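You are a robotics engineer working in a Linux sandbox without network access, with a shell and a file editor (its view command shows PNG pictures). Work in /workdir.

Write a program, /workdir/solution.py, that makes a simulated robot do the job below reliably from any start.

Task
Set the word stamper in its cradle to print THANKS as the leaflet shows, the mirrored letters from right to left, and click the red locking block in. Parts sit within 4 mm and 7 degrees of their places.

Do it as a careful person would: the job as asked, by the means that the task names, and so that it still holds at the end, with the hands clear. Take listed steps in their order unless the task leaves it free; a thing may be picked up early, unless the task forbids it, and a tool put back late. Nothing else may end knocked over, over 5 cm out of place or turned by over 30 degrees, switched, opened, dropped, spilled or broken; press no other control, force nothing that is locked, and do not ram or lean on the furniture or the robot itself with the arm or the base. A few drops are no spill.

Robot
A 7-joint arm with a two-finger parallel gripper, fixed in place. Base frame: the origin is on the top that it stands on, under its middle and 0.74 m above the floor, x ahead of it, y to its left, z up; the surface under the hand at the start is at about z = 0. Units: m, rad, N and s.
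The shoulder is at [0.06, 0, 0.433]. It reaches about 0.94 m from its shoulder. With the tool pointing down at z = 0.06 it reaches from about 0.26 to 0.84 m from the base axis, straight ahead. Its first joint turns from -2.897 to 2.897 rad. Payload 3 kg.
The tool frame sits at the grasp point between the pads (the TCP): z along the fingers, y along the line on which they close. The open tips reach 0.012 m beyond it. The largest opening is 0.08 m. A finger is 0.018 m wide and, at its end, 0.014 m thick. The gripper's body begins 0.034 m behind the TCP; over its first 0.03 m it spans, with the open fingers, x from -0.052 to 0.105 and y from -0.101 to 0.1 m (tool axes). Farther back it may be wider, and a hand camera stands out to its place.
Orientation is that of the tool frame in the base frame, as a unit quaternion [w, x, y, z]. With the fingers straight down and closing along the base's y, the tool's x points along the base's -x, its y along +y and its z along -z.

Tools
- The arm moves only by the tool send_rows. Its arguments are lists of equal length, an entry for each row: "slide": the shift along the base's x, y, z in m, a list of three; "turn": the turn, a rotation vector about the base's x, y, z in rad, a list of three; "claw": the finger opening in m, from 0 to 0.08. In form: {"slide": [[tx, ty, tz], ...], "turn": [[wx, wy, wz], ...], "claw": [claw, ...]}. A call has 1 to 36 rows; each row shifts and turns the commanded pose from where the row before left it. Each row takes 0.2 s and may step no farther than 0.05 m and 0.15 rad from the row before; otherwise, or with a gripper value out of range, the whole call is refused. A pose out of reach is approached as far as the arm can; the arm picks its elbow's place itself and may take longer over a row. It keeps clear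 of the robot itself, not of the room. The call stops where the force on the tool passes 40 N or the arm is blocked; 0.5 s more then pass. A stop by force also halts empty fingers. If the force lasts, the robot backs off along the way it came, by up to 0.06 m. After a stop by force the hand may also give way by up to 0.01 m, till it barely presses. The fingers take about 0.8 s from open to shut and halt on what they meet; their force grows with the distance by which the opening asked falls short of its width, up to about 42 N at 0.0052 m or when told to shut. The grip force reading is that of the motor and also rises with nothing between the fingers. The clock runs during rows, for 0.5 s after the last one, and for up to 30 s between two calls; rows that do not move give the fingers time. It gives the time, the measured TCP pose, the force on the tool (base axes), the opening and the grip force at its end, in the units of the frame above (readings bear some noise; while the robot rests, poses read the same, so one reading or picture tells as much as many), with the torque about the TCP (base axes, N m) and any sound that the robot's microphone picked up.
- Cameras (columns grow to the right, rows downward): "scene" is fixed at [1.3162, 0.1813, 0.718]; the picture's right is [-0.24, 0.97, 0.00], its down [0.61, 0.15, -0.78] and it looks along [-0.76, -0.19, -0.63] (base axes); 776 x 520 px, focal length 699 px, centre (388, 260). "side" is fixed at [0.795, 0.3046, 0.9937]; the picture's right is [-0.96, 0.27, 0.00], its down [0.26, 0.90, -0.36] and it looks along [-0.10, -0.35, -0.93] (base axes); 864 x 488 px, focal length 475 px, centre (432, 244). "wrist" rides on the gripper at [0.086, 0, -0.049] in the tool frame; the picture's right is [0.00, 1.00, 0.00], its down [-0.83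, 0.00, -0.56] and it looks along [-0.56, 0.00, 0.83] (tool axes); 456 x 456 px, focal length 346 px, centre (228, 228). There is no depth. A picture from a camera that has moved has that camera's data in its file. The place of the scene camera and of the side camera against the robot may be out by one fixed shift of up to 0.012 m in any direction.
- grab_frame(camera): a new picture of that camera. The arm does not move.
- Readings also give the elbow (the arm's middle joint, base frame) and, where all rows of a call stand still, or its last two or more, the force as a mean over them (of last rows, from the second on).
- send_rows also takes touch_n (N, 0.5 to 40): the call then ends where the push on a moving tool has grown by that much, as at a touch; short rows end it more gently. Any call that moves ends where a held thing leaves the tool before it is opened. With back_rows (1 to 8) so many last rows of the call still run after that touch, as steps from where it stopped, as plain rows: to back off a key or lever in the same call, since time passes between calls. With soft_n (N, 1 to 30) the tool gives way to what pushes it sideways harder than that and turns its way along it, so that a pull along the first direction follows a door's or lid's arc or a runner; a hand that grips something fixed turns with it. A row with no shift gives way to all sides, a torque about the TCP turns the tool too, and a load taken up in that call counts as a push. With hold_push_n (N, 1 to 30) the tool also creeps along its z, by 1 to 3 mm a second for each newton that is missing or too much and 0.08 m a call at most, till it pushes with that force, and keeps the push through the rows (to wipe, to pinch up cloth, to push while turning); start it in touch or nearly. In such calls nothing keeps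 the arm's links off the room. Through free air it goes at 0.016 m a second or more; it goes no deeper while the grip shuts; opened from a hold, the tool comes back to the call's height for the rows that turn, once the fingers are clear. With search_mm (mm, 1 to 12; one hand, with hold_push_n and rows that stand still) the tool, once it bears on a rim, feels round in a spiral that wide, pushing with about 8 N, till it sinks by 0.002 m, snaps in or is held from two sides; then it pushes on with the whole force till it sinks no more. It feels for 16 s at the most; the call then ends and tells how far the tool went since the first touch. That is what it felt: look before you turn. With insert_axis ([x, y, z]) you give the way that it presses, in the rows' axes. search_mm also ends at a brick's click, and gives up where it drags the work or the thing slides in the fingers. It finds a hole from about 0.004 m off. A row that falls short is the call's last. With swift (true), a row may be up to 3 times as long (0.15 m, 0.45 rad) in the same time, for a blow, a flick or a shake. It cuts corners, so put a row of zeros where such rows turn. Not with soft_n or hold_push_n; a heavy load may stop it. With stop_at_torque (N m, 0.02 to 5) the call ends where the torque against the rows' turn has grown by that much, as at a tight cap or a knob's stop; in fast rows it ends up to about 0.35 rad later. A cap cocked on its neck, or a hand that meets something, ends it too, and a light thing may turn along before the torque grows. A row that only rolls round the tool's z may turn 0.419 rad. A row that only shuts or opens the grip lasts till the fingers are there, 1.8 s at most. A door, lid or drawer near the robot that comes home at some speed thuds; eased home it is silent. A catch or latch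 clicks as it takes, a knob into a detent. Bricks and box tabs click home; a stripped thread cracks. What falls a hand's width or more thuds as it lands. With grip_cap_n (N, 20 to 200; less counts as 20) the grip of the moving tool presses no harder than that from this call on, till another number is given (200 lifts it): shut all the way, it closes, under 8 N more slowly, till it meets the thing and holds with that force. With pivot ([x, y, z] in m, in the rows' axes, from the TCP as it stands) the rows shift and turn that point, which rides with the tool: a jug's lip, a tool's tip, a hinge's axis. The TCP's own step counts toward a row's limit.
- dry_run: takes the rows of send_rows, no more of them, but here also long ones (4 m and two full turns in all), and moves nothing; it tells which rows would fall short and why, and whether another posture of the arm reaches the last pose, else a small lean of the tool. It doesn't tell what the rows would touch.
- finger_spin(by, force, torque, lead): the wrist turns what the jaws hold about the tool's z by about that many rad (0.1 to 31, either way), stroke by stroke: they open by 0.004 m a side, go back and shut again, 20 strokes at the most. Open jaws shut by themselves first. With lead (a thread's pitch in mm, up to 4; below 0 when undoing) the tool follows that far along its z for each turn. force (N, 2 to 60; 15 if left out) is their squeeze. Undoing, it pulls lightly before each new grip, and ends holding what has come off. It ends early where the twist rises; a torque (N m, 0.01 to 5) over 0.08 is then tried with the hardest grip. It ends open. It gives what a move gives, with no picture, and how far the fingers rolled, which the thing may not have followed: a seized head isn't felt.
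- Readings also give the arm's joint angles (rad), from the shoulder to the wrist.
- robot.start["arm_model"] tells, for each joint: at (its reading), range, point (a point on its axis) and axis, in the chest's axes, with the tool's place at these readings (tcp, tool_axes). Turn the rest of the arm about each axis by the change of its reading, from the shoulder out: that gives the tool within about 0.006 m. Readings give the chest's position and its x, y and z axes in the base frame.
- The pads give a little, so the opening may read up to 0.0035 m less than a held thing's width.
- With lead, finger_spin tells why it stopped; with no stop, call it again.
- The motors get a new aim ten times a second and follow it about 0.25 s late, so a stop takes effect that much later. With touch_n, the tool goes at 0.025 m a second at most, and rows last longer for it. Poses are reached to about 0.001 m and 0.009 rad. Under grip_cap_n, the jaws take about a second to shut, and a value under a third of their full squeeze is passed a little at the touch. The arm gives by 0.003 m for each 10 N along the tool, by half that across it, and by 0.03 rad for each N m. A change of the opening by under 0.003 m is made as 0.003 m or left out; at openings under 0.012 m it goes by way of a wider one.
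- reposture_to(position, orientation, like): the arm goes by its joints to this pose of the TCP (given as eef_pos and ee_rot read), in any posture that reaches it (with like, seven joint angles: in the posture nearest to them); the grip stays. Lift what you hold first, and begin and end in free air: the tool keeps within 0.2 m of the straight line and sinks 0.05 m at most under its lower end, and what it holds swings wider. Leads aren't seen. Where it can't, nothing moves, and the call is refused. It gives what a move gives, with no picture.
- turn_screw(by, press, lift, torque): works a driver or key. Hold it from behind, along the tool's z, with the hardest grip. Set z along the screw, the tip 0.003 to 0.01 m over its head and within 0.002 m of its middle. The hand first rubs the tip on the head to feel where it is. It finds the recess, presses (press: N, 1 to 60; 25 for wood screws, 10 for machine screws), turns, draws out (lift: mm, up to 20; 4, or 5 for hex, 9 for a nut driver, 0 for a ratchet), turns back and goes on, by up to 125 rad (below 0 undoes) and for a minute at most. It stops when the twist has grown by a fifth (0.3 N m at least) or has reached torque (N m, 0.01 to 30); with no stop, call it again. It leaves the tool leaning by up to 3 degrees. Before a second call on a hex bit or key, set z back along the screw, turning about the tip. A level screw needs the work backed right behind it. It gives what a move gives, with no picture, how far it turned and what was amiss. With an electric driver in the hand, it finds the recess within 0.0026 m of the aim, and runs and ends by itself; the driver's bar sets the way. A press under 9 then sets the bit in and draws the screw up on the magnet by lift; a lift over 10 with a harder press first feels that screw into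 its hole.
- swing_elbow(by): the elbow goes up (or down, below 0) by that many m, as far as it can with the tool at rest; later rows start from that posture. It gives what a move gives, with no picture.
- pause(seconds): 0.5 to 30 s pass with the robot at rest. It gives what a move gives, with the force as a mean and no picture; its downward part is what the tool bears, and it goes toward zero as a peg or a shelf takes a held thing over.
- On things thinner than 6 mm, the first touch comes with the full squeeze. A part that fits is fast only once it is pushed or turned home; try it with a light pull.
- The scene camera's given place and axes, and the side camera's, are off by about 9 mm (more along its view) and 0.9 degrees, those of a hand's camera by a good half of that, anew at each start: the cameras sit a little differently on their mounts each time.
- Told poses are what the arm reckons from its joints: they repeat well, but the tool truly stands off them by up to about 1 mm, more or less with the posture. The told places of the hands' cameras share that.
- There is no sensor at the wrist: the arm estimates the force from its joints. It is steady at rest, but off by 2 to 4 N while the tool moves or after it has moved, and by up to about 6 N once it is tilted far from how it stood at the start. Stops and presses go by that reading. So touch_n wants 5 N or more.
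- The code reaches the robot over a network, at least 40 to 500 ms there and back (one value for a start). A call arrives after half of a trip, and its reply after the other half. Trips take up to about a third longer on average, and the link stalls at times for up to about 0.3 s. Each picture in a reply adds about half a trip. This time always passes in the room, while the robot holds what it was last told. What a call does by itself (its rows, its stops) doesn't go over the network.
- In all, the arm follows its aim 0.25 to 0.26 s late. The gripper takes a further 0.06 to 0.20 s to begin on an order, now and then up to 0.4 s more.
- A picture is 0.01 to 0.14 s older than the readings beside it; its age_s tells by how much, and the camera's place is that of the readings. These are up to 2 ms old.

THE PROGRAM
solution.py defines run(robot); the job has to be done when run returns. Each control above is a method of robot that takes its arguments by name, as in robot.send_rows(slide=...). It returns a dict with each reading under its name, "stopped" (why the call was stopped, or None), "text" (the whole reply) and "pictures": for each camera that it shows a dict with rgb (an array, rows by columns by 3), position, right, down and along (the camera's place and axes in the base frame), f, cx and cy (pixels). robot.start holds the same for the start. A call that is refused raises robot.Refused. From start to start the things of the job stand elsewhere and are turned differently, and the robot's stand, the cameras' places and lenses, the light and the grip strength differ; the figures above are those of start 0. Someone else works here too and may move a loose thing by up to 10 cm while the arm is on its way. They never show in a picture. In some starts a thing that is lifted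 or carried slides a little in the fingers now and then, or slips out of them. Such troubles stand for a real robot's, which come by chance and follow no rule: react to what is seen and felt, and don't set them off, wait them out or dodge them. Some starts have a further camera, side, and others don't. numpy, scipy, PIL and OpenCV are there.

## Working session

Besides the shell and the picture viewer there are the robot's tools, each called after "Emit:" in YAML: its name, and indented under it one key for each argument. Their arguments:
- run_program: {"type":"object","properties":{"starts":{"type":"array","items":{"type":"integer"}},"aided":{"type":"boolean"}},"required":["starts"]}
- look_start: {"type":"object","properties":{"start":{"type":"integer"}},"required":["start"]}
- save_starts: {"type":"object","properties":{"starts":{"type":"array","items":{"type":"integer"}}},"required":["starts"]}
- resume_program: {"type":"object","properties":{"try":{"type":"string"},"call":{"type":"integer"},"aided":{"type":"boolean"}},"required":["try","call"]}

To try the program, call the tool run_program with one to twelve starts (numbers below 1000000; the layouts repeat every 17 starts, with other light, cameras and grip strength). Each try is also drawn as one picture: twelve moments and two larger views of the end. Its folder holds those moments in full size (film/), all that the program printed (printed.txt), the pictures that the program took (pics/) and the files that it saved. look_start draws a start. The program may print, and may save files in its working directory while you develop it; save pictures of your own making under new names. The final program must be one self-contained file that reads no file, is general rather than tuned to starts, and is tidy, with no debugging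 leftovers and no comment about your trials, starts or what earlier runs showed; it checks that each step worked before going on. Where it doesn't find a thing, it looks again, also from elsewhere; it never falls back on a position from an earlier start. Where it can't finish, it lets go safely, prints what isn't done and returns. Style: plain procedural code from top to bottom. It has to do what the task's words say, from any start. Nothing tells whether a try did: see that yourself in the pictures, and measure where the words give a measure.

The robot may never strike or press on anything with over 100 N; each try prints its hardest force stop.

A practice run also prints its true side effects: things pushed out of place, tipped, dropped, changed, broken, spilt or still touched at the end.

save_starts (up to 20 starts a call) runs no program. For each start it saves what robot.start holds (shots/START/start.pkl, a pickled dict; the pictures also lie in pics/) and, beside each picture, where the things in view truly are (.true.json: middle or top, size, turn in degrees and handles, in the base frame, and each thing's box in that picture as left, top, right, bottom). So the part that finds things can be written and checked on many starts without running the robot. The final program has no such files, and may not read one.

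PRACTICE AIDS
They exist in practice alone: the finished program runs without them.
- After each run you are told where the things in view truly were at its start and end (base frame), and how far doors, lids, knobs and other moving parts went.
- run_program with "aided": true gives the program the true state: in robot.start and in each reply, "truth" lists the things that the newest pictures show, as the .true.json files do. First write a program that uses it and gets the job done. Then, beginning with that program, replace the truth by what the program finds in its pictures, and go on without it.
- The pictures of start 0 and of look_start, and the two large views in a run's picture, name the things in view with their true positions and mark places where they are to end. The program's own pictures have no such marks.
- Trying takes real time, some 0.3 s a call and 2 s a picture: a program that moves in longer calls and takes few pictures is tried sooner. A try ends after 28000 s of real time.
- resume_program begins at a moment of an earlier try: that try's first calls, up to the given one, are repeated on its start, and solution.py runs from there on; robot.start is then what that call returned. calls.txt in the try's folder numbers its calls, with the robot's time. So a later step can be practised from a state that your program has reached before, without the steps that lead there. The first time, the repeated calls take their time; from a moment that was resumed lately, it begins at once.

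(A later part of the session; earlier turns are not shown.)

View /workdir/v/snaps.png

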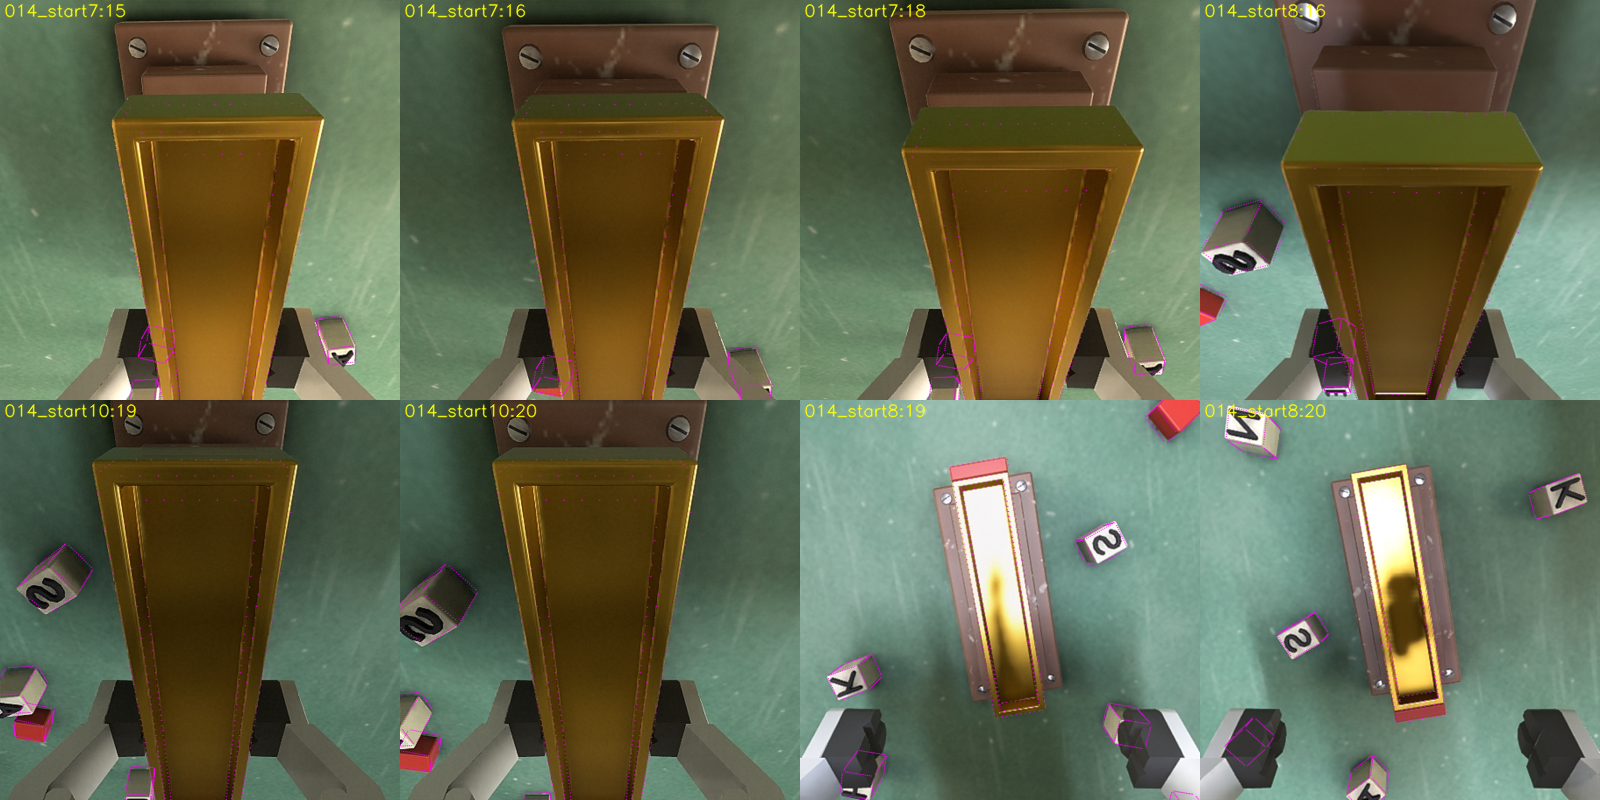

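```bash
cd /workdir && wc -l src/*.py && cat src/a_geom.py src/b_shapes.py
```

```text
   85 src/a_geom.py
  135 src/b_shapes.py
  217 src/c_vision.py
  230 src/d_find.py
  242 src/e_motion.py
  576 src/f_job.py
 1485 total
import itertools
from types import SimpleNamespace

import cv2
import numpy as np
from numpy.linalg import inv
from scipy.optimize import least_squares
from scipy.spatial.transform import Rotation

MM = 0.001
DEG = np.pi / 180
UP = np.array([0.0, 0.0, 1.0])


# ---------------------------------------------------------------- geometry

def rigid(turn=(0, 0, 0), shift=(0, 0, 0)):
    """A 4 x 4 pose from a rotation vector or matrix and a shift."""
    pose = np.eye(4)
    pose[:3, :3] = turn if np.ndim(turn) == 2 else Rotation.from_rotvec(turn).as_matrix()
    pose[:3, 3] = shift
    return pose


def shifted(x=0.0, y=0.0, z=0.0):
    return rigid(shift=(x, y, z))


def flat(x, y, yaw, z=0.0):
    return rigid((0, 0, yaw), (x, y, z))


def apply(pose, points):
    return np.asarray(points, float) @ pose[:3, :3].T + pose[:3, 3]


def rotvec(pose):
    return Rotation.from_matrix(pose[:3, :3]).as_rotvec()


def angle_between(a, b):
    return np.linalg.norm(rotvec(inv(a) @ b))


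def distance(a, b):
    return np.linalg.norm(a[:3, 3] - b[:3, 3])


def heading(pose):
    return np.arctan2(pose[1, 0], pose[0, 0])


def wrap(angle, middle=0.0):
    return (angle - middle + np.pi) % (2 * np.pi) - np.pi + middle


def box(x, y, z):
    """Low and high corner, in m, from extents in mm; one number stands for plus and minus that much."""
    return np.array([e if np.ndim(e) else (-e, e) for e in (x, y, z)], float).T * MM


def corners(part):
    return np.array(list(itertools.product(*part.T)))


def solids(pose, parts):
    """Boxes of a thing at a pose, as middles, axes and half sizes."""
    parts = np.array(parts)
    return apply(pose, parts.mean(1)), np.repeat(pose[None, :3, :3], len(parts), 0), (parts[:, 1] - parts[:, 0]) / 2


def joined(groups):
    return tuple(np.concatenate(column) for column in zip(*groups))


def gap(first, second):
    """The least clearance between two sets of boxes, by separating axes; below 0 they overlap."""
    (c1, r1, h1), (c2, r2, h2) = first, second
    i, j = np.indices((len(c1), len(c2))).reshape(2, -1)
    a, b = r1[i].transpose(0, 2, 1), r2[j].transpose(0, 2, 1)
    axes = np.concatenate([a, b, np.cross(a[:, :, None], b[:, None]).reshape(-1, 9, 3)], 1)
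    length = np.linalg.norm(axes, axis=2)
    apart = (np.abs(axes @ (c2[j] - c1[i])[:, :, None]) - np.abs(axes @ r1[i]) @ h1[i][:, :, None]
             - np.abs(axes @ r2[j]) @ h2[j][:, :, None])[:, :, 0]
    return np.where(length > 1e-3, apart / np.maximum(length, 1e-3), -1).max(1).min()


def crossings(points, eye, boxes):
    """Where the line from each point (0) to the eye (1) enters and leaves each box."""
    middle, axes, half = boxes
    start = np.einsum("nmi,mij->nmj", points[:, None] - middle, axes)
    ray = np.einsum("mi,mij->mj", eye - middle, axes) - start + 1e-12
    one, other = (0.05 * MM - half - start) / ray, (half - 0.05 * MM - start) / ray
    return np.minimum(one, other).max(2), np.maximum(one, other).min(2)


def hidden(points, eye, boxes):
    """Which points the boxes hide from the eye."""
    enter, leave = crossings(points, eye, boxes)
    return ((enter < leave) & (leave > 0) & (enter < 1)).any(1)


# ---------------------------------------------------------------- the things and the hand

def shape(parts, hollow=None, bevel=0.0, spacing=1.0):
    """A thing made of boxes, the last of them with a hollow open to the top, and points along its edges."""
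    rows = []
    for part in parts + ([] if hollow is None else [hollow]):
        for along, sides in itertools.product(range(3), itertools.product((0, 1), repeat=2)):
            across = [axis for axis in range(3) if axis != along]
            faces = np.eye(3)[across] * (2 * np.array(sides) - 1)[:, None] * (part is not hollow)
            for step in np.arange(part[0, along] + 1.5 * MM, part[1, along] - 1.4 * MM, spacing * MM):
                point = np.full(3, step)
                point[across] = part[sides, across]
                rows.append((point, np.eye(3)[along], faces))
    walls = list(parts)
    if hollow is not None:
        whole = walls.pop()
        for axis, side in ((0, 0), (0, 1), (1, 0), (1, 1), (2, 0)):
            wall = whole.copy()
            wall[1 - side, axis] = hollow[side, axis]
            if wall[1, axis] > wall[0, axis]:
                walls.append(wall)
    points, tangents, faces = map(np.array, zip(*rows))
    return SimpleNamespace(parts=parts, walls=walls, points=points, tangents=tangents, faces=faces, bevel=bevel * MM)


SLOT = box(51.5, 12, (12, 30))
TROUGH = box(69.6, 12.6, (34, 44))
RED_END = box((-80, -76), 12, (44, 44))
CRADLE = shape([box(82, 36, (2, 12)), box(66, 24, (12, 30))], SLOT, spacing=2)
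CHANNEL = shape([box(50, 11, (0, 30)), box((-81.5, -73.5), 16.4, (30, 44)), box(73.5, 16.4, (30, 44))], TROUGH,
                bevel=0.3, spacing=1.5)
LOCK = shape([box(8, 11.8, 11.8)], bevel=1.0, spacing=0.7)
LETTER = shape([box(10.1, 12.1, 12.8)], bevel=0.8, spacing=0.7)
LEAFLET = shape([box(210, (0, 2), (0, 297))], spacing=5)
LEAFLET_LEAN = rigid((-27 * DEG, 0, 0))

WORD = "THANKS"
ORDER = ["channel", *WORD, "lock"]
SAME_UPSIDE_DOWN = "HNS"
GLYPH_FACE = shifted(z=0.0143)
STROKES = {
    "T": [[-6.3, 8.3, 6.3, 8.3], [0, 8.3, 0, -8.3]],
    "H": [[-6.3, 8.3, -6.3, -8.3], [6.3, 8.3, 6.3, -8.3], [-6.3, 0, 6.3, 0]],
    "A": [[-6.3, -8.3, 0, 8.3, 6.3, -8.3], [-4, -2.3, 4, -2.3]],
    "N": [[-6.3, 8.3, -6.3, -8.3, 6.3, 8.3, 6.3, -8.3]],
    "K": [[6.3, 8.3, 6.3, -8.3], [-5.8, 8.3, 6.3, -1.8], [1.7, 2, -6.3, -8.3]],
    "S": [[-5.3, 5.7, -2.8, 7.8, 0, 8.3, 3.2, 7.6, 5.3, 5.2, 5.1, 2.6, 2.8, 0.7,
           -2.8, -0.7, -5.1, -2.6, -5.3, -5.2, -3.2, -7.6, 0, -8.3, 2.8, -7.8, 5.3, -5.7]],
    "R": [[6, -8.3, 6, 8.3, -2, 8.3, -5, 6.8, -5.8, 3.8, -4.8, 0.8, -2, -0.5, 6, -0.5], [0.5, -0.5, -6.2, -8.3]],
    "Y": [[-6.3, 8.3, 0, 0, 6.3, 8.3], [0, 0, 0, -8.3]],
    "E": [[-6, 8.3, 5.5, 8.3, 5.5, -8.3, -6, -8.3], [5.5, 0, -3.5, 0]],
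}


def glyph(strokes):
    """A letter's face at one pixel to the mm, rows along its y."""
    face = np.full((230, 190), 255, np.uint8)
    cv2.polylines(face, [np.int32(np.reshape(line, (-1, 2)) * 10 + (95, 115)) for line in strokes], False, 0, 37)
    return cv2.GaussianBlur(cv2.resize(np.float32(face), (19, 23), interpolation=cv2.INTER_AREA), (0, 0), 0.6)


GLYPHS = {name: glyph(strokes) for name, strokes in STROKES.items()}
MODELS = {"channel": CHANNEL, "lock": LOCK, **dict.fromkeys(GLYPHS, LETTER)}


def bulk(name):
    """The boxes that a loose thing fills, a letter's raised strokes included."""
    return [box(10, 12, (-12.8, 15.8))] if name in GLYPHS else MODELS[name].walls


def body(name):
    """The box by which a thing is held."""
    return CHANNEL.parts[-1] if name == "channel" else bulk(name)[0]


def squared(name, pose, direction):
    """The pose, turned about the thing's body till the nearest of its axes lies along the direction."""
    axis = max([*pose[:3, :3].T, *-pose[:3, :3].T], key=lambda axis: axis @ direction)
    middle = apply(pose, body(name).mean(0))
    return rigid(Rotation.align_vectors([direction], [axis])[0].as_matrix(), middle) @ shifted(*-middle) @ pose


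def resting(name, pose):
    """The pose, raised or lowered till the thing's lowest corner is on the bench."""
    return shifted(z=-min(apply(pose, corners(part))[:, 2].min() for part in bulk(name))) @ pose


def settled(name, pose):
    """The pose into which a thing sinks from this one when it is let go on the bench."""
    return resting(name, squared(name, pose, UP))


HALF_TURNS = [np.eye(4)] + [rigid(np.pi * axis) for axis in np.eye(3)[::-1]]
QUARTER_ROLL = rigid((np.pi / 2, 0, 0))


def alike(name):
    """The turns after which a thing looks the same; the lock's width and height differ too little to be seen."""
    if name == "lock":
        return HALF_TURNS + [turn @ QUARTER_ROLL for turn in HALF_TURNS]
    return HALF_TURNS[:2 if name in SAME_UPSIDE_DOWN else 1]


def nearest_like(name, pose, before):
    """Of the poses that look the same as this one, the one that is turned least from before."""
    return min((pose @ same for same in alike(name)), key=lambda option: angle_between(option, before))


DOWN = rigid((0, np.pi, 0))
CAMERA = rigid((0, -0.5979, 0), (0.086, 0, -0.049)) @ flat(0, 0, np.pi / 2)
HAND = [box(30, 104, (-120, -35)), box((-55, -30), 25, (-88, -45)), box((70, 108), 18, (-90, -48)),
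        box((30, 80), 8, (-100, -75)), box(50, 50, (-270, -110)), box(75, 75, (-165, -115))]


def fingers(opening):
    inner = opening / 2 / MM
    return [box(x, sorted((side * (inner + near), side * (inner + far))), z) for side in (-1, 1)
            for x, near, far, z in ((9.3, 0, 14.5, (-8, 12)), (10, 4, 21, (-16, -8)), (11, 6, 28, (-36, -16)))]
```

```bash
cd /workdir && cat src/c_vision.py src/d_find.py
```

```text
# ---------------------------------------------------------------- pictures and fitting

def prepare(shot, opening, tint):
    """A hand camera picture with the tool's pose, and its colours measured against the green of the bench (tint)."""
    axes = Rotation.from_matrix(np.stack([shot["right"], shot["down"], shot["along"]], 1)).as_matrix()
    rgb = shot["rgb"].astype(np.float32)
    lab = cv2.cvtColor(rgb / 255, cv2.COLOR_RGB2Lab) * np.float32([1, 1.5, 1.5])
    red, green, blue = cv2.split(np.log(cv2.GaussianBlur(rgb, (0, 0), 0.8) + 8))
    if tint is None:
        greenest = red - green < np.percentile(red - green, 40)
        tint = np.median((red - green)[greenest]), np.median((blue - green)[greenest])
    return SimpleNamespace(tool=rigid(axes, shot["position"]) @ inv(CAMERA), opening=opening, f=shot["f"],
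                           centre=np.array([shot["cx"], shot["cy"]]) - 0.5, size=np.array(rgb.shape[1::-1]),
                           lab=cv2.GaussianBlur(lab, (0, 0), 0.6), grey=rgb.mean(2), tint=tint,
                           redness=red - green - tint[0], yellowness=green - blue + tint[1])


def project(pic, mount, points):
    seen = apply(inv(pic.tool @ mount), points)
    return seen[..., :2] / np.maximum(seen[..., 2:], 1e-3) * pic.f + pic.centre


def on_plane(pic, mount, pixels, height):
    eye = pic.tool @ mount
    rays = np.insert((np.asarray(pixels, float) - pic.centre) / pic.f, 2, 1, axis=-1) @ eye[:3, :3].T
    return eye[:3, 3] + rays * (height - eye[2, 3]) / np.minimum(rays[..., 2:], -1e-3)


def sample(image, pixels, outside=0.0):
    grid = np.clip(pixels, -1e4, 1e4).astype(np.float32)
    return cv2.remap(image, grid, None, cv2.INTER_LINEAR, borderValue=(outside,) * 3)


def nearest_edges(pic, pixels, normal, span):
    """How far along the normal from each pixel the nearest strong edge lies, and how clear it is, from 0 to 1."""
    steps = np.arange(-span - 1, span + 1.01, 0.25)
    line = pixels[:, None] + steps[:, None] * normal[:, None]
    profile = sum(sample(pic.lab, np.clip(line + k * (normal[:, ::-1] * [1, -1])[:, None], 0, pic.size - 1))
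                  for k in (-1.5, -0.5, 0.5, 1.5)) / 4
    strength = np.linalg.norm(profile[:, 6:] - profile[:, :-6], axis=2)
    steps = steps[3:-3]
    peak = (strength[:, 1:-1] >= strength[:, :-2]) & (strength[:, 1:-1] >= strength[:, 2:])
    merit = peak * strength[:, 1:-1] * np.exp(-0.5 * (steps[1:-1] / span) ** 2)
    best, rows = merit.argmax(1) + 1, np.arange(len(pixels))
    before, top, after = (strength[rows, best + k] for k in (-1, 0, 1))
    offset = steps[best] + 0.25 * np.clip(0.5 * (before - after) / np.minimum(before - 2 * top + after, -1e-6), -1, 1)
    return offset, np.clip((top - 2) / 6, 0, 1) * peak.any(1)


def edge_terms(pic, mount, model, pose, span, cover=None):
    """Looks for the model's edges within span pixels of where the pose puts them.

    Gives the offsets in pixels, their weights, and their derivatives by a twist of the thing and of the camera.
    """
    in_camera = inv(pic.tool @ mount) @ pose
    eye = inv(in_camera)[:3, 3]
    sight = eye - model.points
    facing = np.einsum("nki,ni->nk", model.faces, sight) > 0
    outline = facing[:, 0] != facing[:, 1]
    corner = model.faces.sum(1)
    sideways = np.cross(sight, model.tangents)
    sideways *= np.sign((sideways * corner).sum(1))[:, None] / np.linalg.norm(sideways, axis=1)[:, None]
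    points = model.points + model.bevel * (np.where(outline[:, None], sideways, corner / np.sqrt(2)) - corner)
    seen = apply(in_camera, points)
    depth = np.maximum(seen[:, 2:], 1e-3)
    pixels = seen[:, :2] / depth * pic.f + pic.centre
    blockers = [solids(inv(pose) @ pic.tool, fingers(pic.opening)), solids(np.eye(4), model.walls)]
    keep = (pixels > 3).all(1) & (pixels < pic.size - 4).all(1) & (outline | (span <= 4))
    keep[keep] = ~hidden(model.points[keep], eye, joined(blockers))
    if cover is not None:
        keep[keep] = ~hidden(apply(pose, model.points[keep]), apply(pose, eye), cover)
    if keep.sum() < 10:
        return np.zeros(0), np.zeros(0), np.zeros((0, 6)), np.zeros((0, 6))
    points, seen, depth, pixels = points[keep], seen[keep], depth[keep], pixels[keep]
    plane = np.cross(seen, model.tangents[keep] @ in_camera[:3, :3].T)
    plane /= np.linalg.norm(plane[:, :2], axis=1)[:, None]
    offset, weight = nearest_edges(pic, pixels, plane[:, :2], span)
    pull = plane * pic.f / depth
    own = pull @ in_camera[:3, :3]
    return offset, weight, np.hstack([own, np.cross(points, own)]), -np.hstack([pull, np.cross(seen, pull)])


def robust_step(offset, weight, jacobian, span, slack, drift):
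    """The step that best explains the offsets, with the sum of all steps held near zero within slack."""
    step = np.zeros(len(slack))
    for scale in (1.0, 0.5, 0.25, 0.25):
        trust = weight / (1 + ((offset - jacobian @ step) / max(0.4, span * scale)) ** 2) / (3 + span ** 2 / 2)
        normal = jacobian.T @ (trust[:, None] * jacobian) + np.diag(slack ** -2.0)
        step = np.linalg.solve(normal, jacobian.T @ (trust * offset) - drift / slack ** 2)
    return step


ON_BENCH = np.array([20 * MM, 20 * MM, 0.05 * MM, 0.001, 0.001, 0.3])


def refine(pics, mount, model, pose, spans, slack=ON_BENCH, frame=np.eye(3), cover=None):
    """Moves the pose till the model's edges lie on the pictures' edges; slack is along the axes of frame.

    Gives the pose and the share of the edges that are found in place.
    """
    drift = np.zeros(6)
    for span in spans:
        terms = [edge_terms(pic, mount, model, pose, span, cover) for pic in pics]
        offset, weight, jacobian, _ = joined(terms)
        basis = np.kron(np.eye(2), pose[:3, :3].T @ frame)
        step = robust_step(offset, weight, jacobian @ basis, span, slack, drift)
        drift += step
        twist = basis @ step
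        pose = pose @ rigid(twist[3:], twist[:3])
    misses = (offset - jacobian @ twist) / np.maximum(1, 0.35 * MM * np.linalg.norm(jacobian[:, :3], axis=1))
    return pose, np.sum(np.exp(-misses ** 2 / 2) * np.minimum(1, 2 * weight)) / max(1, len(misses))


def best_of(fits):
    return max(fits, key=lambda fit: fit[1], default=(None, 0.0))


def silhouette(pic, mount, pose, parts, grow=0.0):
    mask = np.zeros(pic.grey.shape, np.uint8)
    for part in parts:
        pixels = project(pic, mount, apply(pose, corners(part + [[-grow], [grow]])))
        cv2.fillConvexPoly(mask, cv2.convexHull(np.int32(np.clip(pixels, -2e4, 2e4) * 16)), 1, shift=4)
    return mask > 0


def covered(pic, mount, boxes, grow):
    """The pixels in which these boxes, grown by that much, hide the bench."""
    coarse = np.indices(pic.size[::-1] // 3).transpose(1, 2, 0)[..., ::-1] * 3 + 1
    ground = on_plane(pic, mount, coarse.reshape(-1, 2), 0.0)
    mask = hidden(ground, (pic.tool @ mount)[:3, 3], (boxes[0], boxes[1], boxes[2] + grow))
    return cv2.resize(np.uint8(mask.reshape(coarse.shape[:2])), pic.size, interpolation=cv2.INTER_NEAREST) > 0


def in_view(pic, mount, points, cover):
    pixels = project(pic, mount, points)
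    outside = (pixels < 1).any() or (pixels > pic.size - 2).any()
    return not (outside or hidden(points, (pic.tool @ mount)[:3, 3], cover).any())


def scale_at(pic, mount, pose):
    """Pixels to the m at a pose."""
    return pic.f / distance(pic.tool @ mount, pose)


def spans_for(pic, mount, pose, doubt):
    """Narrowing search widths in pixels for a pose that may be out by doubt."""
    widest = max(2, doubt * scale_at(pic, mount, pose))
    return [int(round(span)) for span in np.geomspace(widest, 2, 4)] + [2]


def overlap(pic, mount, model, pose, evidence, reach):
    """Slides a thing over the bench by up to reach pixels till its silhouette covers the most evidence."""
    mask = silhouette(pic, mount, pose, model.parts)
    left, top, width, height = cv2.boundingRect(np.uint8(mask))
    if width == 0:
        return 0.0, pose
    field = np.pad(evidence, reach)[top:top + height + 2 * reach, left:left + width + 2 * reach]
    score = cv2.matchTemplate(field, np.float32(mask[top:top + height, left:left + width]), cv2.TM_CCORR)
    _, best, _, place = cv2.minMaxLoc(score)
    middle = apply(pose, model.parts[-1].mean(0))
    moved = on_plane(pic, mount, project(pic, mount, middle) + place - reach, middle[2])
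    return best, shifted(*(moved - middle)) @ pose


def blobs(mask, least, most=np.inf):
    """The connected patches of a mask whose size lies between these numbers of pixels, largest first."""
    count, labels, stats, _ = cv2.connectedComponentsWithStats(np.uint8(mask), connectivity=4)
    sizes = stats[:, cv2.CC_STAT_AREA]
    return [labels == k for k in np.argsort(-sizes) if k and least <= sizes[k] <= most]


def grown(mask, pixels):
    return cv2.dilate(np.uint8(mask), np.ones((2 * pixels + 1,) * 2, np.uint8)) > 0


def pixels_of(mask):
    return np.argwhere(mask)[:, ::-1].astype(float)


def footprint(pic, mount, mask, height):
    """Pose, length and width of the least rectangle round a patch that lies at this height."""
    ground = on_plane(pic, mount, cv2.convexHull(np.int32(pixels_of(mask)))[:, 0], height)
    (x, y), (a, b), turn = cv2.minAreaRect(np.float32(ground[:, :2]))
    return flat(x, y, (turn + 90 * (b > a)) * DEG), max(a, b), min(a, b)


def things_mask(pic):
    return cv2.morphologyEx(np.uint8(pic.redness > 0.2), cv2.MORPH_OPEN, np.ones((3, 3), np.uint8)) > 0


def evidence_for(pic, mask):
    return np.float32(mask) - np.float32(pic.redness < 0.2)


def likeness(pic, mount, name, pose):
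    """The edges that a picture shows on a held thing, laid on its body, as a model to follow it by."""
    body = [box(10.1, 12.1, (-12.8, 14.3))] if name in GLYPHS else MODELS[name].walls
    mask = silhouette(pic, mount, pose, body, 1 * MM) & ~silhouette(pic, mount, pic.tool, fingers(pic.opening), 0.7 * MM)
    slopes = np.stack([cv2.Sobel(cv2.GaussianBlur(pic.lab, (0, 0), 1), -1, *order) for order in ((1, 0), (0, 1))], 3)
    steepest = np.linalg.norm(slopes, axis=3).argmax(2)
    slope = np.take_along_axis(slopes, steepest[..., None, None], 2)[:, :, 0]
    mask &= cv2.Canny(*cv2.split(np.int16(slope * 10)), 70, 110, L2gradient=True) > 0
    pixels, normal = pixels_of(mask), slope[mask] / np.linalg.norm(slope[mask], axis=1)[:, None]
    if len(pixels) < 50:
        return MODELS[name]
    offset, weight = nearest_edges(pic, pixels, normal, 2)
    eye = inv(pose) @ pic.tool @ mount
    ends = apply(eye, np.insert((pixels + offset[:, None] * normal - pic.centre) / pic.f, 2, 1, axis=1))
    enter, leave = crossings(ends, eye[:3, 3], solids(np.eye(4), body))
    depth = np.where(leave - enter > -2.5 * MM, 1 - leave, np.inf).min(1)
    keep = (weight > 0.4) & (np.abs(offset) < 1) & (depth < 1)
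    sight = (ends - eye[:3, 3])[keep]
    return SimpleNamespace(points=eye[:3, 3] + sight * (depth[keep, None] - 0.1 * MM), faces=np.stack([-sight, sight], 1),
                           tangents=np.cross(np.insert(normal[keep], 2, 0, axis=1), UP) @ eye[:3, :3].T,
                           walls=MODELS[name].walls, bevel=0.0)


# ---------------------------------------------------------------- finding the things

LOOSE = np.array([15 * MM] * 3 + [0.03, 0.03, 0.1])


def find_cradle(pic, mount):
    brown = (pic.redness > 0.34) & (pic.yellowness < 0.35)
    for patch in blobs(cv2.morphologyEx(np.uint8(brown), cv2.MORPH_CLOSE, np.ones((5, 5), np.uint8)), 600):
        guess, length, width = footprint(pic, mount, patch, 0.012)
        if 0.14 < length < 0.2 and 0.06 < width < 0.1:
            pose, found = refine([pic], mount, CRADLE, guess, (6, 4, 3, 2, 2), LOOSE)
            if found > 0.55:
                return flat(*pose[:2, 3], heading(pose))
    return None


def sight_cradle(pic, mount, pose, rough):
    """The cradle's pose in the camera's frame, or None; rough, where the camera's place is hardly known yet."""
    if rough:
        _, pose = overlap(pic, mount, CRADLE, pose, evidence_for(pic, pic.redness > 0.34), 50)
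    pose, found = refine([pic], mount, CRADLE, pose, (12, 8, 6) * rough + (4, 3, 2, 2), LOOSE)
    return inv(pic.tool @ mount) @ pose if found > 0.58 else None


def calibrate(sightings, cradle):
    """The camera's place on the hand and the cradle's pose that best explain all (tool, cradle in camera) pairs.

    Also gives the misfit in m.
    """
    marks = corners(box(70, 28, (12, 30)))
    slack = np.array([8 * MM] * 3 + [0.012] * 3 + [20 * MM, 20 * MM, 1 * MM, 0.004, 0.004, 0.1])

    def unpack(x):
        return CAMERA @ rigid(x[3:6], x[:3]), cradle @ rigid(x[9:], x[6:9])

    def misfit(x):
        mount, pose = unpack(x)
        errors = []
        for tool, seen in sightings:
            told, shown = apply(inv(tool @ mount) @ pose, marks), apply(seen, marks)
            errors.append((told[:, :2] / told[:, 2:] - shown[:, :2] / shown[:, 2:]).ravel() / 0.004)
        return np.concatenate(errors + [x / slack])

    fit = least_squares(misfit, np.zeros(12), x_scale=slack, loss="soft_l1")
    return *unpack(fit.x), np.sqrt(np.mean(fit.fun[:-12] ** 2)) * 0.004 * 0.2


def leaflet_guesses(pic, mount, cradle):
    """Where the leaflet's face may be, from the straight lower edge that the printed paper turns to the cradle."""
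    bench = pic.redness < 0.2
    paper = things_mask(pic) & ~covered(pic, mount, solids(pic.tool, fingers(pic.opening)), 9 * MM)
    white = 1.5 * np.median(pic.grey[bench])
    paper = sum(patch for patch in blobs(paper, 1500) if np.median(pic.redness[patch]) < 0.38
                and np.percentile(pic.grey[patch], 80) > max(white, 1.25 * np.percentile(pic.grey[patch], 20)))
    ground = on_plane(pic, mount, pixels_of((paper > 0) & grown(bench, 1)), 0.0)
    most, guesses = 50, []
    for yaw in np.arange(0, 360, 0.5) * DEG:
        frame = flat(*cradle[:2, 3], yaw)
        local = apply(inv(frame), ground)
        counts, edges = np.histogram(local[:, 1], np.arange(0.1, 0.5, 2 * MM))
        line = edges[np.argmax(counts[1:] + counts[:-1]) + 1]
        along = np.sort(local[np.abs(local[:, 1] - line) < 2.5 * MM, 0])
        if len(along) > most and along[0] < 0.15 and along[-1] > -0.15:
            most = len(along)
            guesses = [frame @ shifted(x, line) @ LEAFLET_LEAN for x in (along[0] + 0.21, along[-1] - 0.21)]
    return guesses


def find_leaflet(pics, mount, cradle):
    slack = np.array([20 * MM, 20 * MM, 1 * MM, 0.002, 0.002, 0.05])
    pose, found = best_of(refine(pics, mount, LEAFLET, guess, (12, 8, 6, 4, 3, 2), slack)
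                          for pic in pics for guess in leaflet_guesses(pic, mount, cradle))
    dbg('leaflet', round(found, 2))
    return pose if found > 0.4 else None


def read_face(pic, mount, face, reach, names):
    """The best match of these glyphs within reach mm of a block's face: score, name and the block's pose."""
    y, x = np.mgrid[-11 - reach:12 + reach, -9 - reach:10 + reach] * MM
    patch = sample(pic.grey, project(pic, mount, apply(face, np.dstack([x, y, 0 * x]))))
    best = -1.0, None, None
    for name in names:
        _, score, _, place = cv2.minMaxLoc(cv2.matchTemplate(patch, GLYPHS[name], cv2.TM_CCOEFF_NORMED))
        if score > best[0]:
            best = score, name, face @ shifted(*(np.array(place) - reach) * MM) @ inv(GLYPH_FACE)
    return best


def find_letter(pic, mount, patch, cover):
    """Name and pose of a letter that stands face up in a patch of the picture."""
    height = LETTER.parts[0][1, 2] + GLYPH_FACE[2, 3]
    ground = on_plane(pic, mount, pixels_of(patch), height)
    middle = ground.mean(0)
    reach = int(np.clip(np.linalg.norm(ground - middle, axis=1).max() / MM - 8, 6, 40))
    reads = [read_face(pic, mount, flat(*middle[:2], yaw, height), reach, GLYPHS) for yaw in np.arange(36) * 10 * DEG]
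    score, name, pose = max(reads, key=lambda read: read[0])
    if score < 0.6 or not in_view(pic, mount, apply(pose @ GLYPH_FACE, corners(box(9, 11, 0))), cover):
        return None, None
    if scale_at(pic, mount, pose) * MM < 1.1:
        return (name, pose) if score > 0.72 else (None, None)
    pose, found = refine([pic], mount, LETTER, pose, spans_for(pic, mount, pose, 1.5 * MM), cover=cover)
    score, again, _ = read_face(pic, mount, pose @ GLYPH_FACE, 2, GLYPHS)
    return (name, pose) if found > 0.5 and score > 0.68 and again == name else (None, None)


def block_fits(pic, mount, name, patch, cover):
    """The poses in which a block may rest in a patch of the picture, each with how well its edges fit."""
    model, evidence, fits = MODELS[name], evidence_for(pic, patch), []
    for turn in ((0, np.pi / 2, 0), (np.pi / 2, 0, 0), (np.pi, 0, 0)):
        rest = resting(name, rigid(turn))
        x, y, height = on_plane(pic, mount, pixels_of(patch).mean(0), rest[2, 3])
        reach = int(0.008 * scale_at(pic, mount, shifted(x, y, height))) + 1
        _, pose = max((overlap(pic, mount, model, flat(x, y, yaw * DEG) @ rest, evidence, reach)
                       for yaw in range(0, 180, 10)), key=lambda fit: fit[0])
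        for guess in (pose, pose @ rigid(rest[2, :3] * np.pi / 2)):
            fits.append(refine([pic], mount, model, guess, spans_for(pic, mount, guess, 2 * MM), cover=cover))
    return fits


def inked(pics, mount, pose, cover):
    """The contrast on what would be a letter's face at this pose, from 0 to 1; middling where no picture shows it."""
    face = apply(pose, [(x * MM, y * MM, LETTER.parts[0][1, 2]) for x in range(-7, 8) for y in range(-9, 10)])
    contrasts = []
    for pic in pics:
        sight = (pic.tool @ mount)[:3, 3] - face.mean(0)
        if sight @ pose[:3, 2] > 0.3 * np.linalg.norm(sight) and in_view(pic, mount, face, cover):
            dark, light = np.percentile(sample(pic.grey, project(pic, mount, face[None])), (15, 90))
            contrasts.append(1 - dark / (light + 1))
    return np.mean(contrasts or [0.35])


def find_fallen(views, mount, name, cover):
    """The pose of a letter that lies on a side or on its head, from (picture, patch) pairs, or None."""
    pics = [pic for pic, _ in views]
    guesses = [pose for pic, patch in views for pose, found in block_fits(pic, mount, name, patch, cover) if found > 0.4]
    fits = [refine(pics, mount, LETTER, guess, (4, 3, 2, 2), cover=cover) for guess in guesses]
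    pose, score = best_of((pose @ turn, found + inked(pics, mount, pose @ turn, cover)) for pose, found in fits
                          for turn in HALF_TURNS if found > 0.45 and (pose @ turn)[2, 2] < 0.5)
    dbg('fallen', name, len(views), round(score, 2), pose is not None and (v6(pose), pose[:3, 2], inked(pics, mount, pose, cover)))
    return pose if score > 0.85 else None


def find_channel(pic, mount, brass, cover):
    """The pose of the channel, standing on its handle, from the patch of brass that it shows."""
    guess, length, _ = footprint(pic, mount, brass, 0.04)
    if not 0.09 < length < 0.2:
        return None
    evidence = evidence_for(pic, things_mask(pic))
    evidence[covered(pic, mount, cover, 3 * MM)] = 0
    reach = int((0.012 + max(0, 0.147 - length) / 2) * scale_at(pic, mount, guess))
    fits = []
    for end in (0, 180):
        _, pose = max((overlap(pic, mount, CHANNEL, guess @ flat(0, 0, (end + yaw) * DEG), evidence, reach)
                       for yaw in range(-12, 13, 3)), key=lambda fit: fit[0])
        spans = spans_for(pic, mount, pose, 2.5 * MM)
        fits += [refine([pic], mount, CHANNEL, pose @ shifted(x * MM), spans, cover=cover) for x in (-4, 0, 4)]
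    pose, found = best_of(fit for fit in fits if shows_red(pic, mount, fit[0], RED_END))
    return pose if found > 0.45 else None


def shows_red(pic, mount, pose, face):
    """Whether most of a level face of a thing at this pose is red in the picture."""
    points = np.stack(np.meshgrid(*np.linspace(*face, 5).T), -1).reshape(1, -1, 3)
    return np.mean(sample(pic.redness, project(pic, mount, apply(pose, points))) > 0.85) > 0.3


def standing(cell, without=()):
    """The boxes of the leaflet and of all things whose place is known, but for these."""
    groups = [solids(cell.cradle, CRADLE.walls), solids(cell.leaflet, [box(215, (-6, 170), (-60, 302))])]
    groups += [solids(pose, bulk(name)) for name, pose in cell.poses.items() if name not in without]
    return joined(groups)


def cover_in(cell, pic):
    """The boxes that may hide the bench in a picture: the fixed and the seated things, the fingers and their load."""
    cover = [standing(cell, cell.poses.keys() - cell.seated), solids(pic.tool, fingers(pic.opening))]
    if cell.held:
        cover.append(solids(pic.tool @ cell.in_hand, bulk(cell.held)))
    return joined(cover)


def take_stock(cell, pic):
    """Notes where the picture shows loose things on the bench.

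    Gives their names, and the place and patch of all that is as large as a block but was not recognised.
    """
    mount, cover = cell.mount, cover_in(cell, pic)
    free = things_mask(pic) & ~covered(pic, mount, cover, 3 * MM)
    wanted = set(MODELS) - cell.seated - {cell.held}
    seen, strays = {}, []
    if "channel" in wanted:
        brass = cv2.morphologyEx(np.uint8(free & (pic.yellowness > 0.4)), cv2.MORPH_CLOSE, np.ones((5, 5), np.uint8))
        for patch in blobs(brass, 300)[:2]:
            pose = find_channel(pic, mount, patch, cover)
            if pose is not None:
                seen["channel"] = pose
                free &= ~silhouette(pic, mount, pose, CHANNEL.parts, 3 * MM)
                break
        free &= ~grown(brass, 4)
    red = free & (pic.redness > 0.8)
    for patch in block_patches(pic, mount, red, 1500) if "lock" in wanted else ():
        pose, found = best_of(block_fits(pic, mount, "lock", patch, cover))
        if found > 0.6 and in_view(pic, mount, apply(pose, corners(box(10, 14, 14))).clip(min=(-2, -2, 0)), cover):
            seen["lock"] = nearest_like("lock", pose, cell.poses.get("lock", pose))
        else:
            strays.append(patch)
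    queue = block_patches(pic, mount, free & ~grown(red, 3), 6000)
    while queue:
        patch = queue.pop()
        name, pose = find_letter(pic, mount, patch, cover)
        if name in wanted and name not in seen:
            seen[name] = pose
            queue += block_patches(pic, mount, patch & ~silhouette(pic, mount, pose, bulk(name), 2 * MM), 6000)
        else:
            strays.append(patch)
    cell.poses.update(seen)
    return set(seen), [(on_plane(pic, mount, pixels_of(patch).mean(0), 0.013), patch) for patch in strays]


def block_patches(pic, mount, mask, most):
    """The patches within the arm's range that are as large as a block, and up to most square mm."""
    patches = []
    for patch in blobs(mask, 50):
        middle = shifted(*on_plane(pic, mount, pixels_of(patch).mean(0), 0.013))
        area = patch.sum() / (scale_at(pic, mount, middle) * MM) ** 2
        if 250 < area < most and np.hypot(*middle[:2, 3]) < 1.0 and distance(pic.tool @ mount, middle) < 0.75:
            patches.append(patch)
    return patches
```

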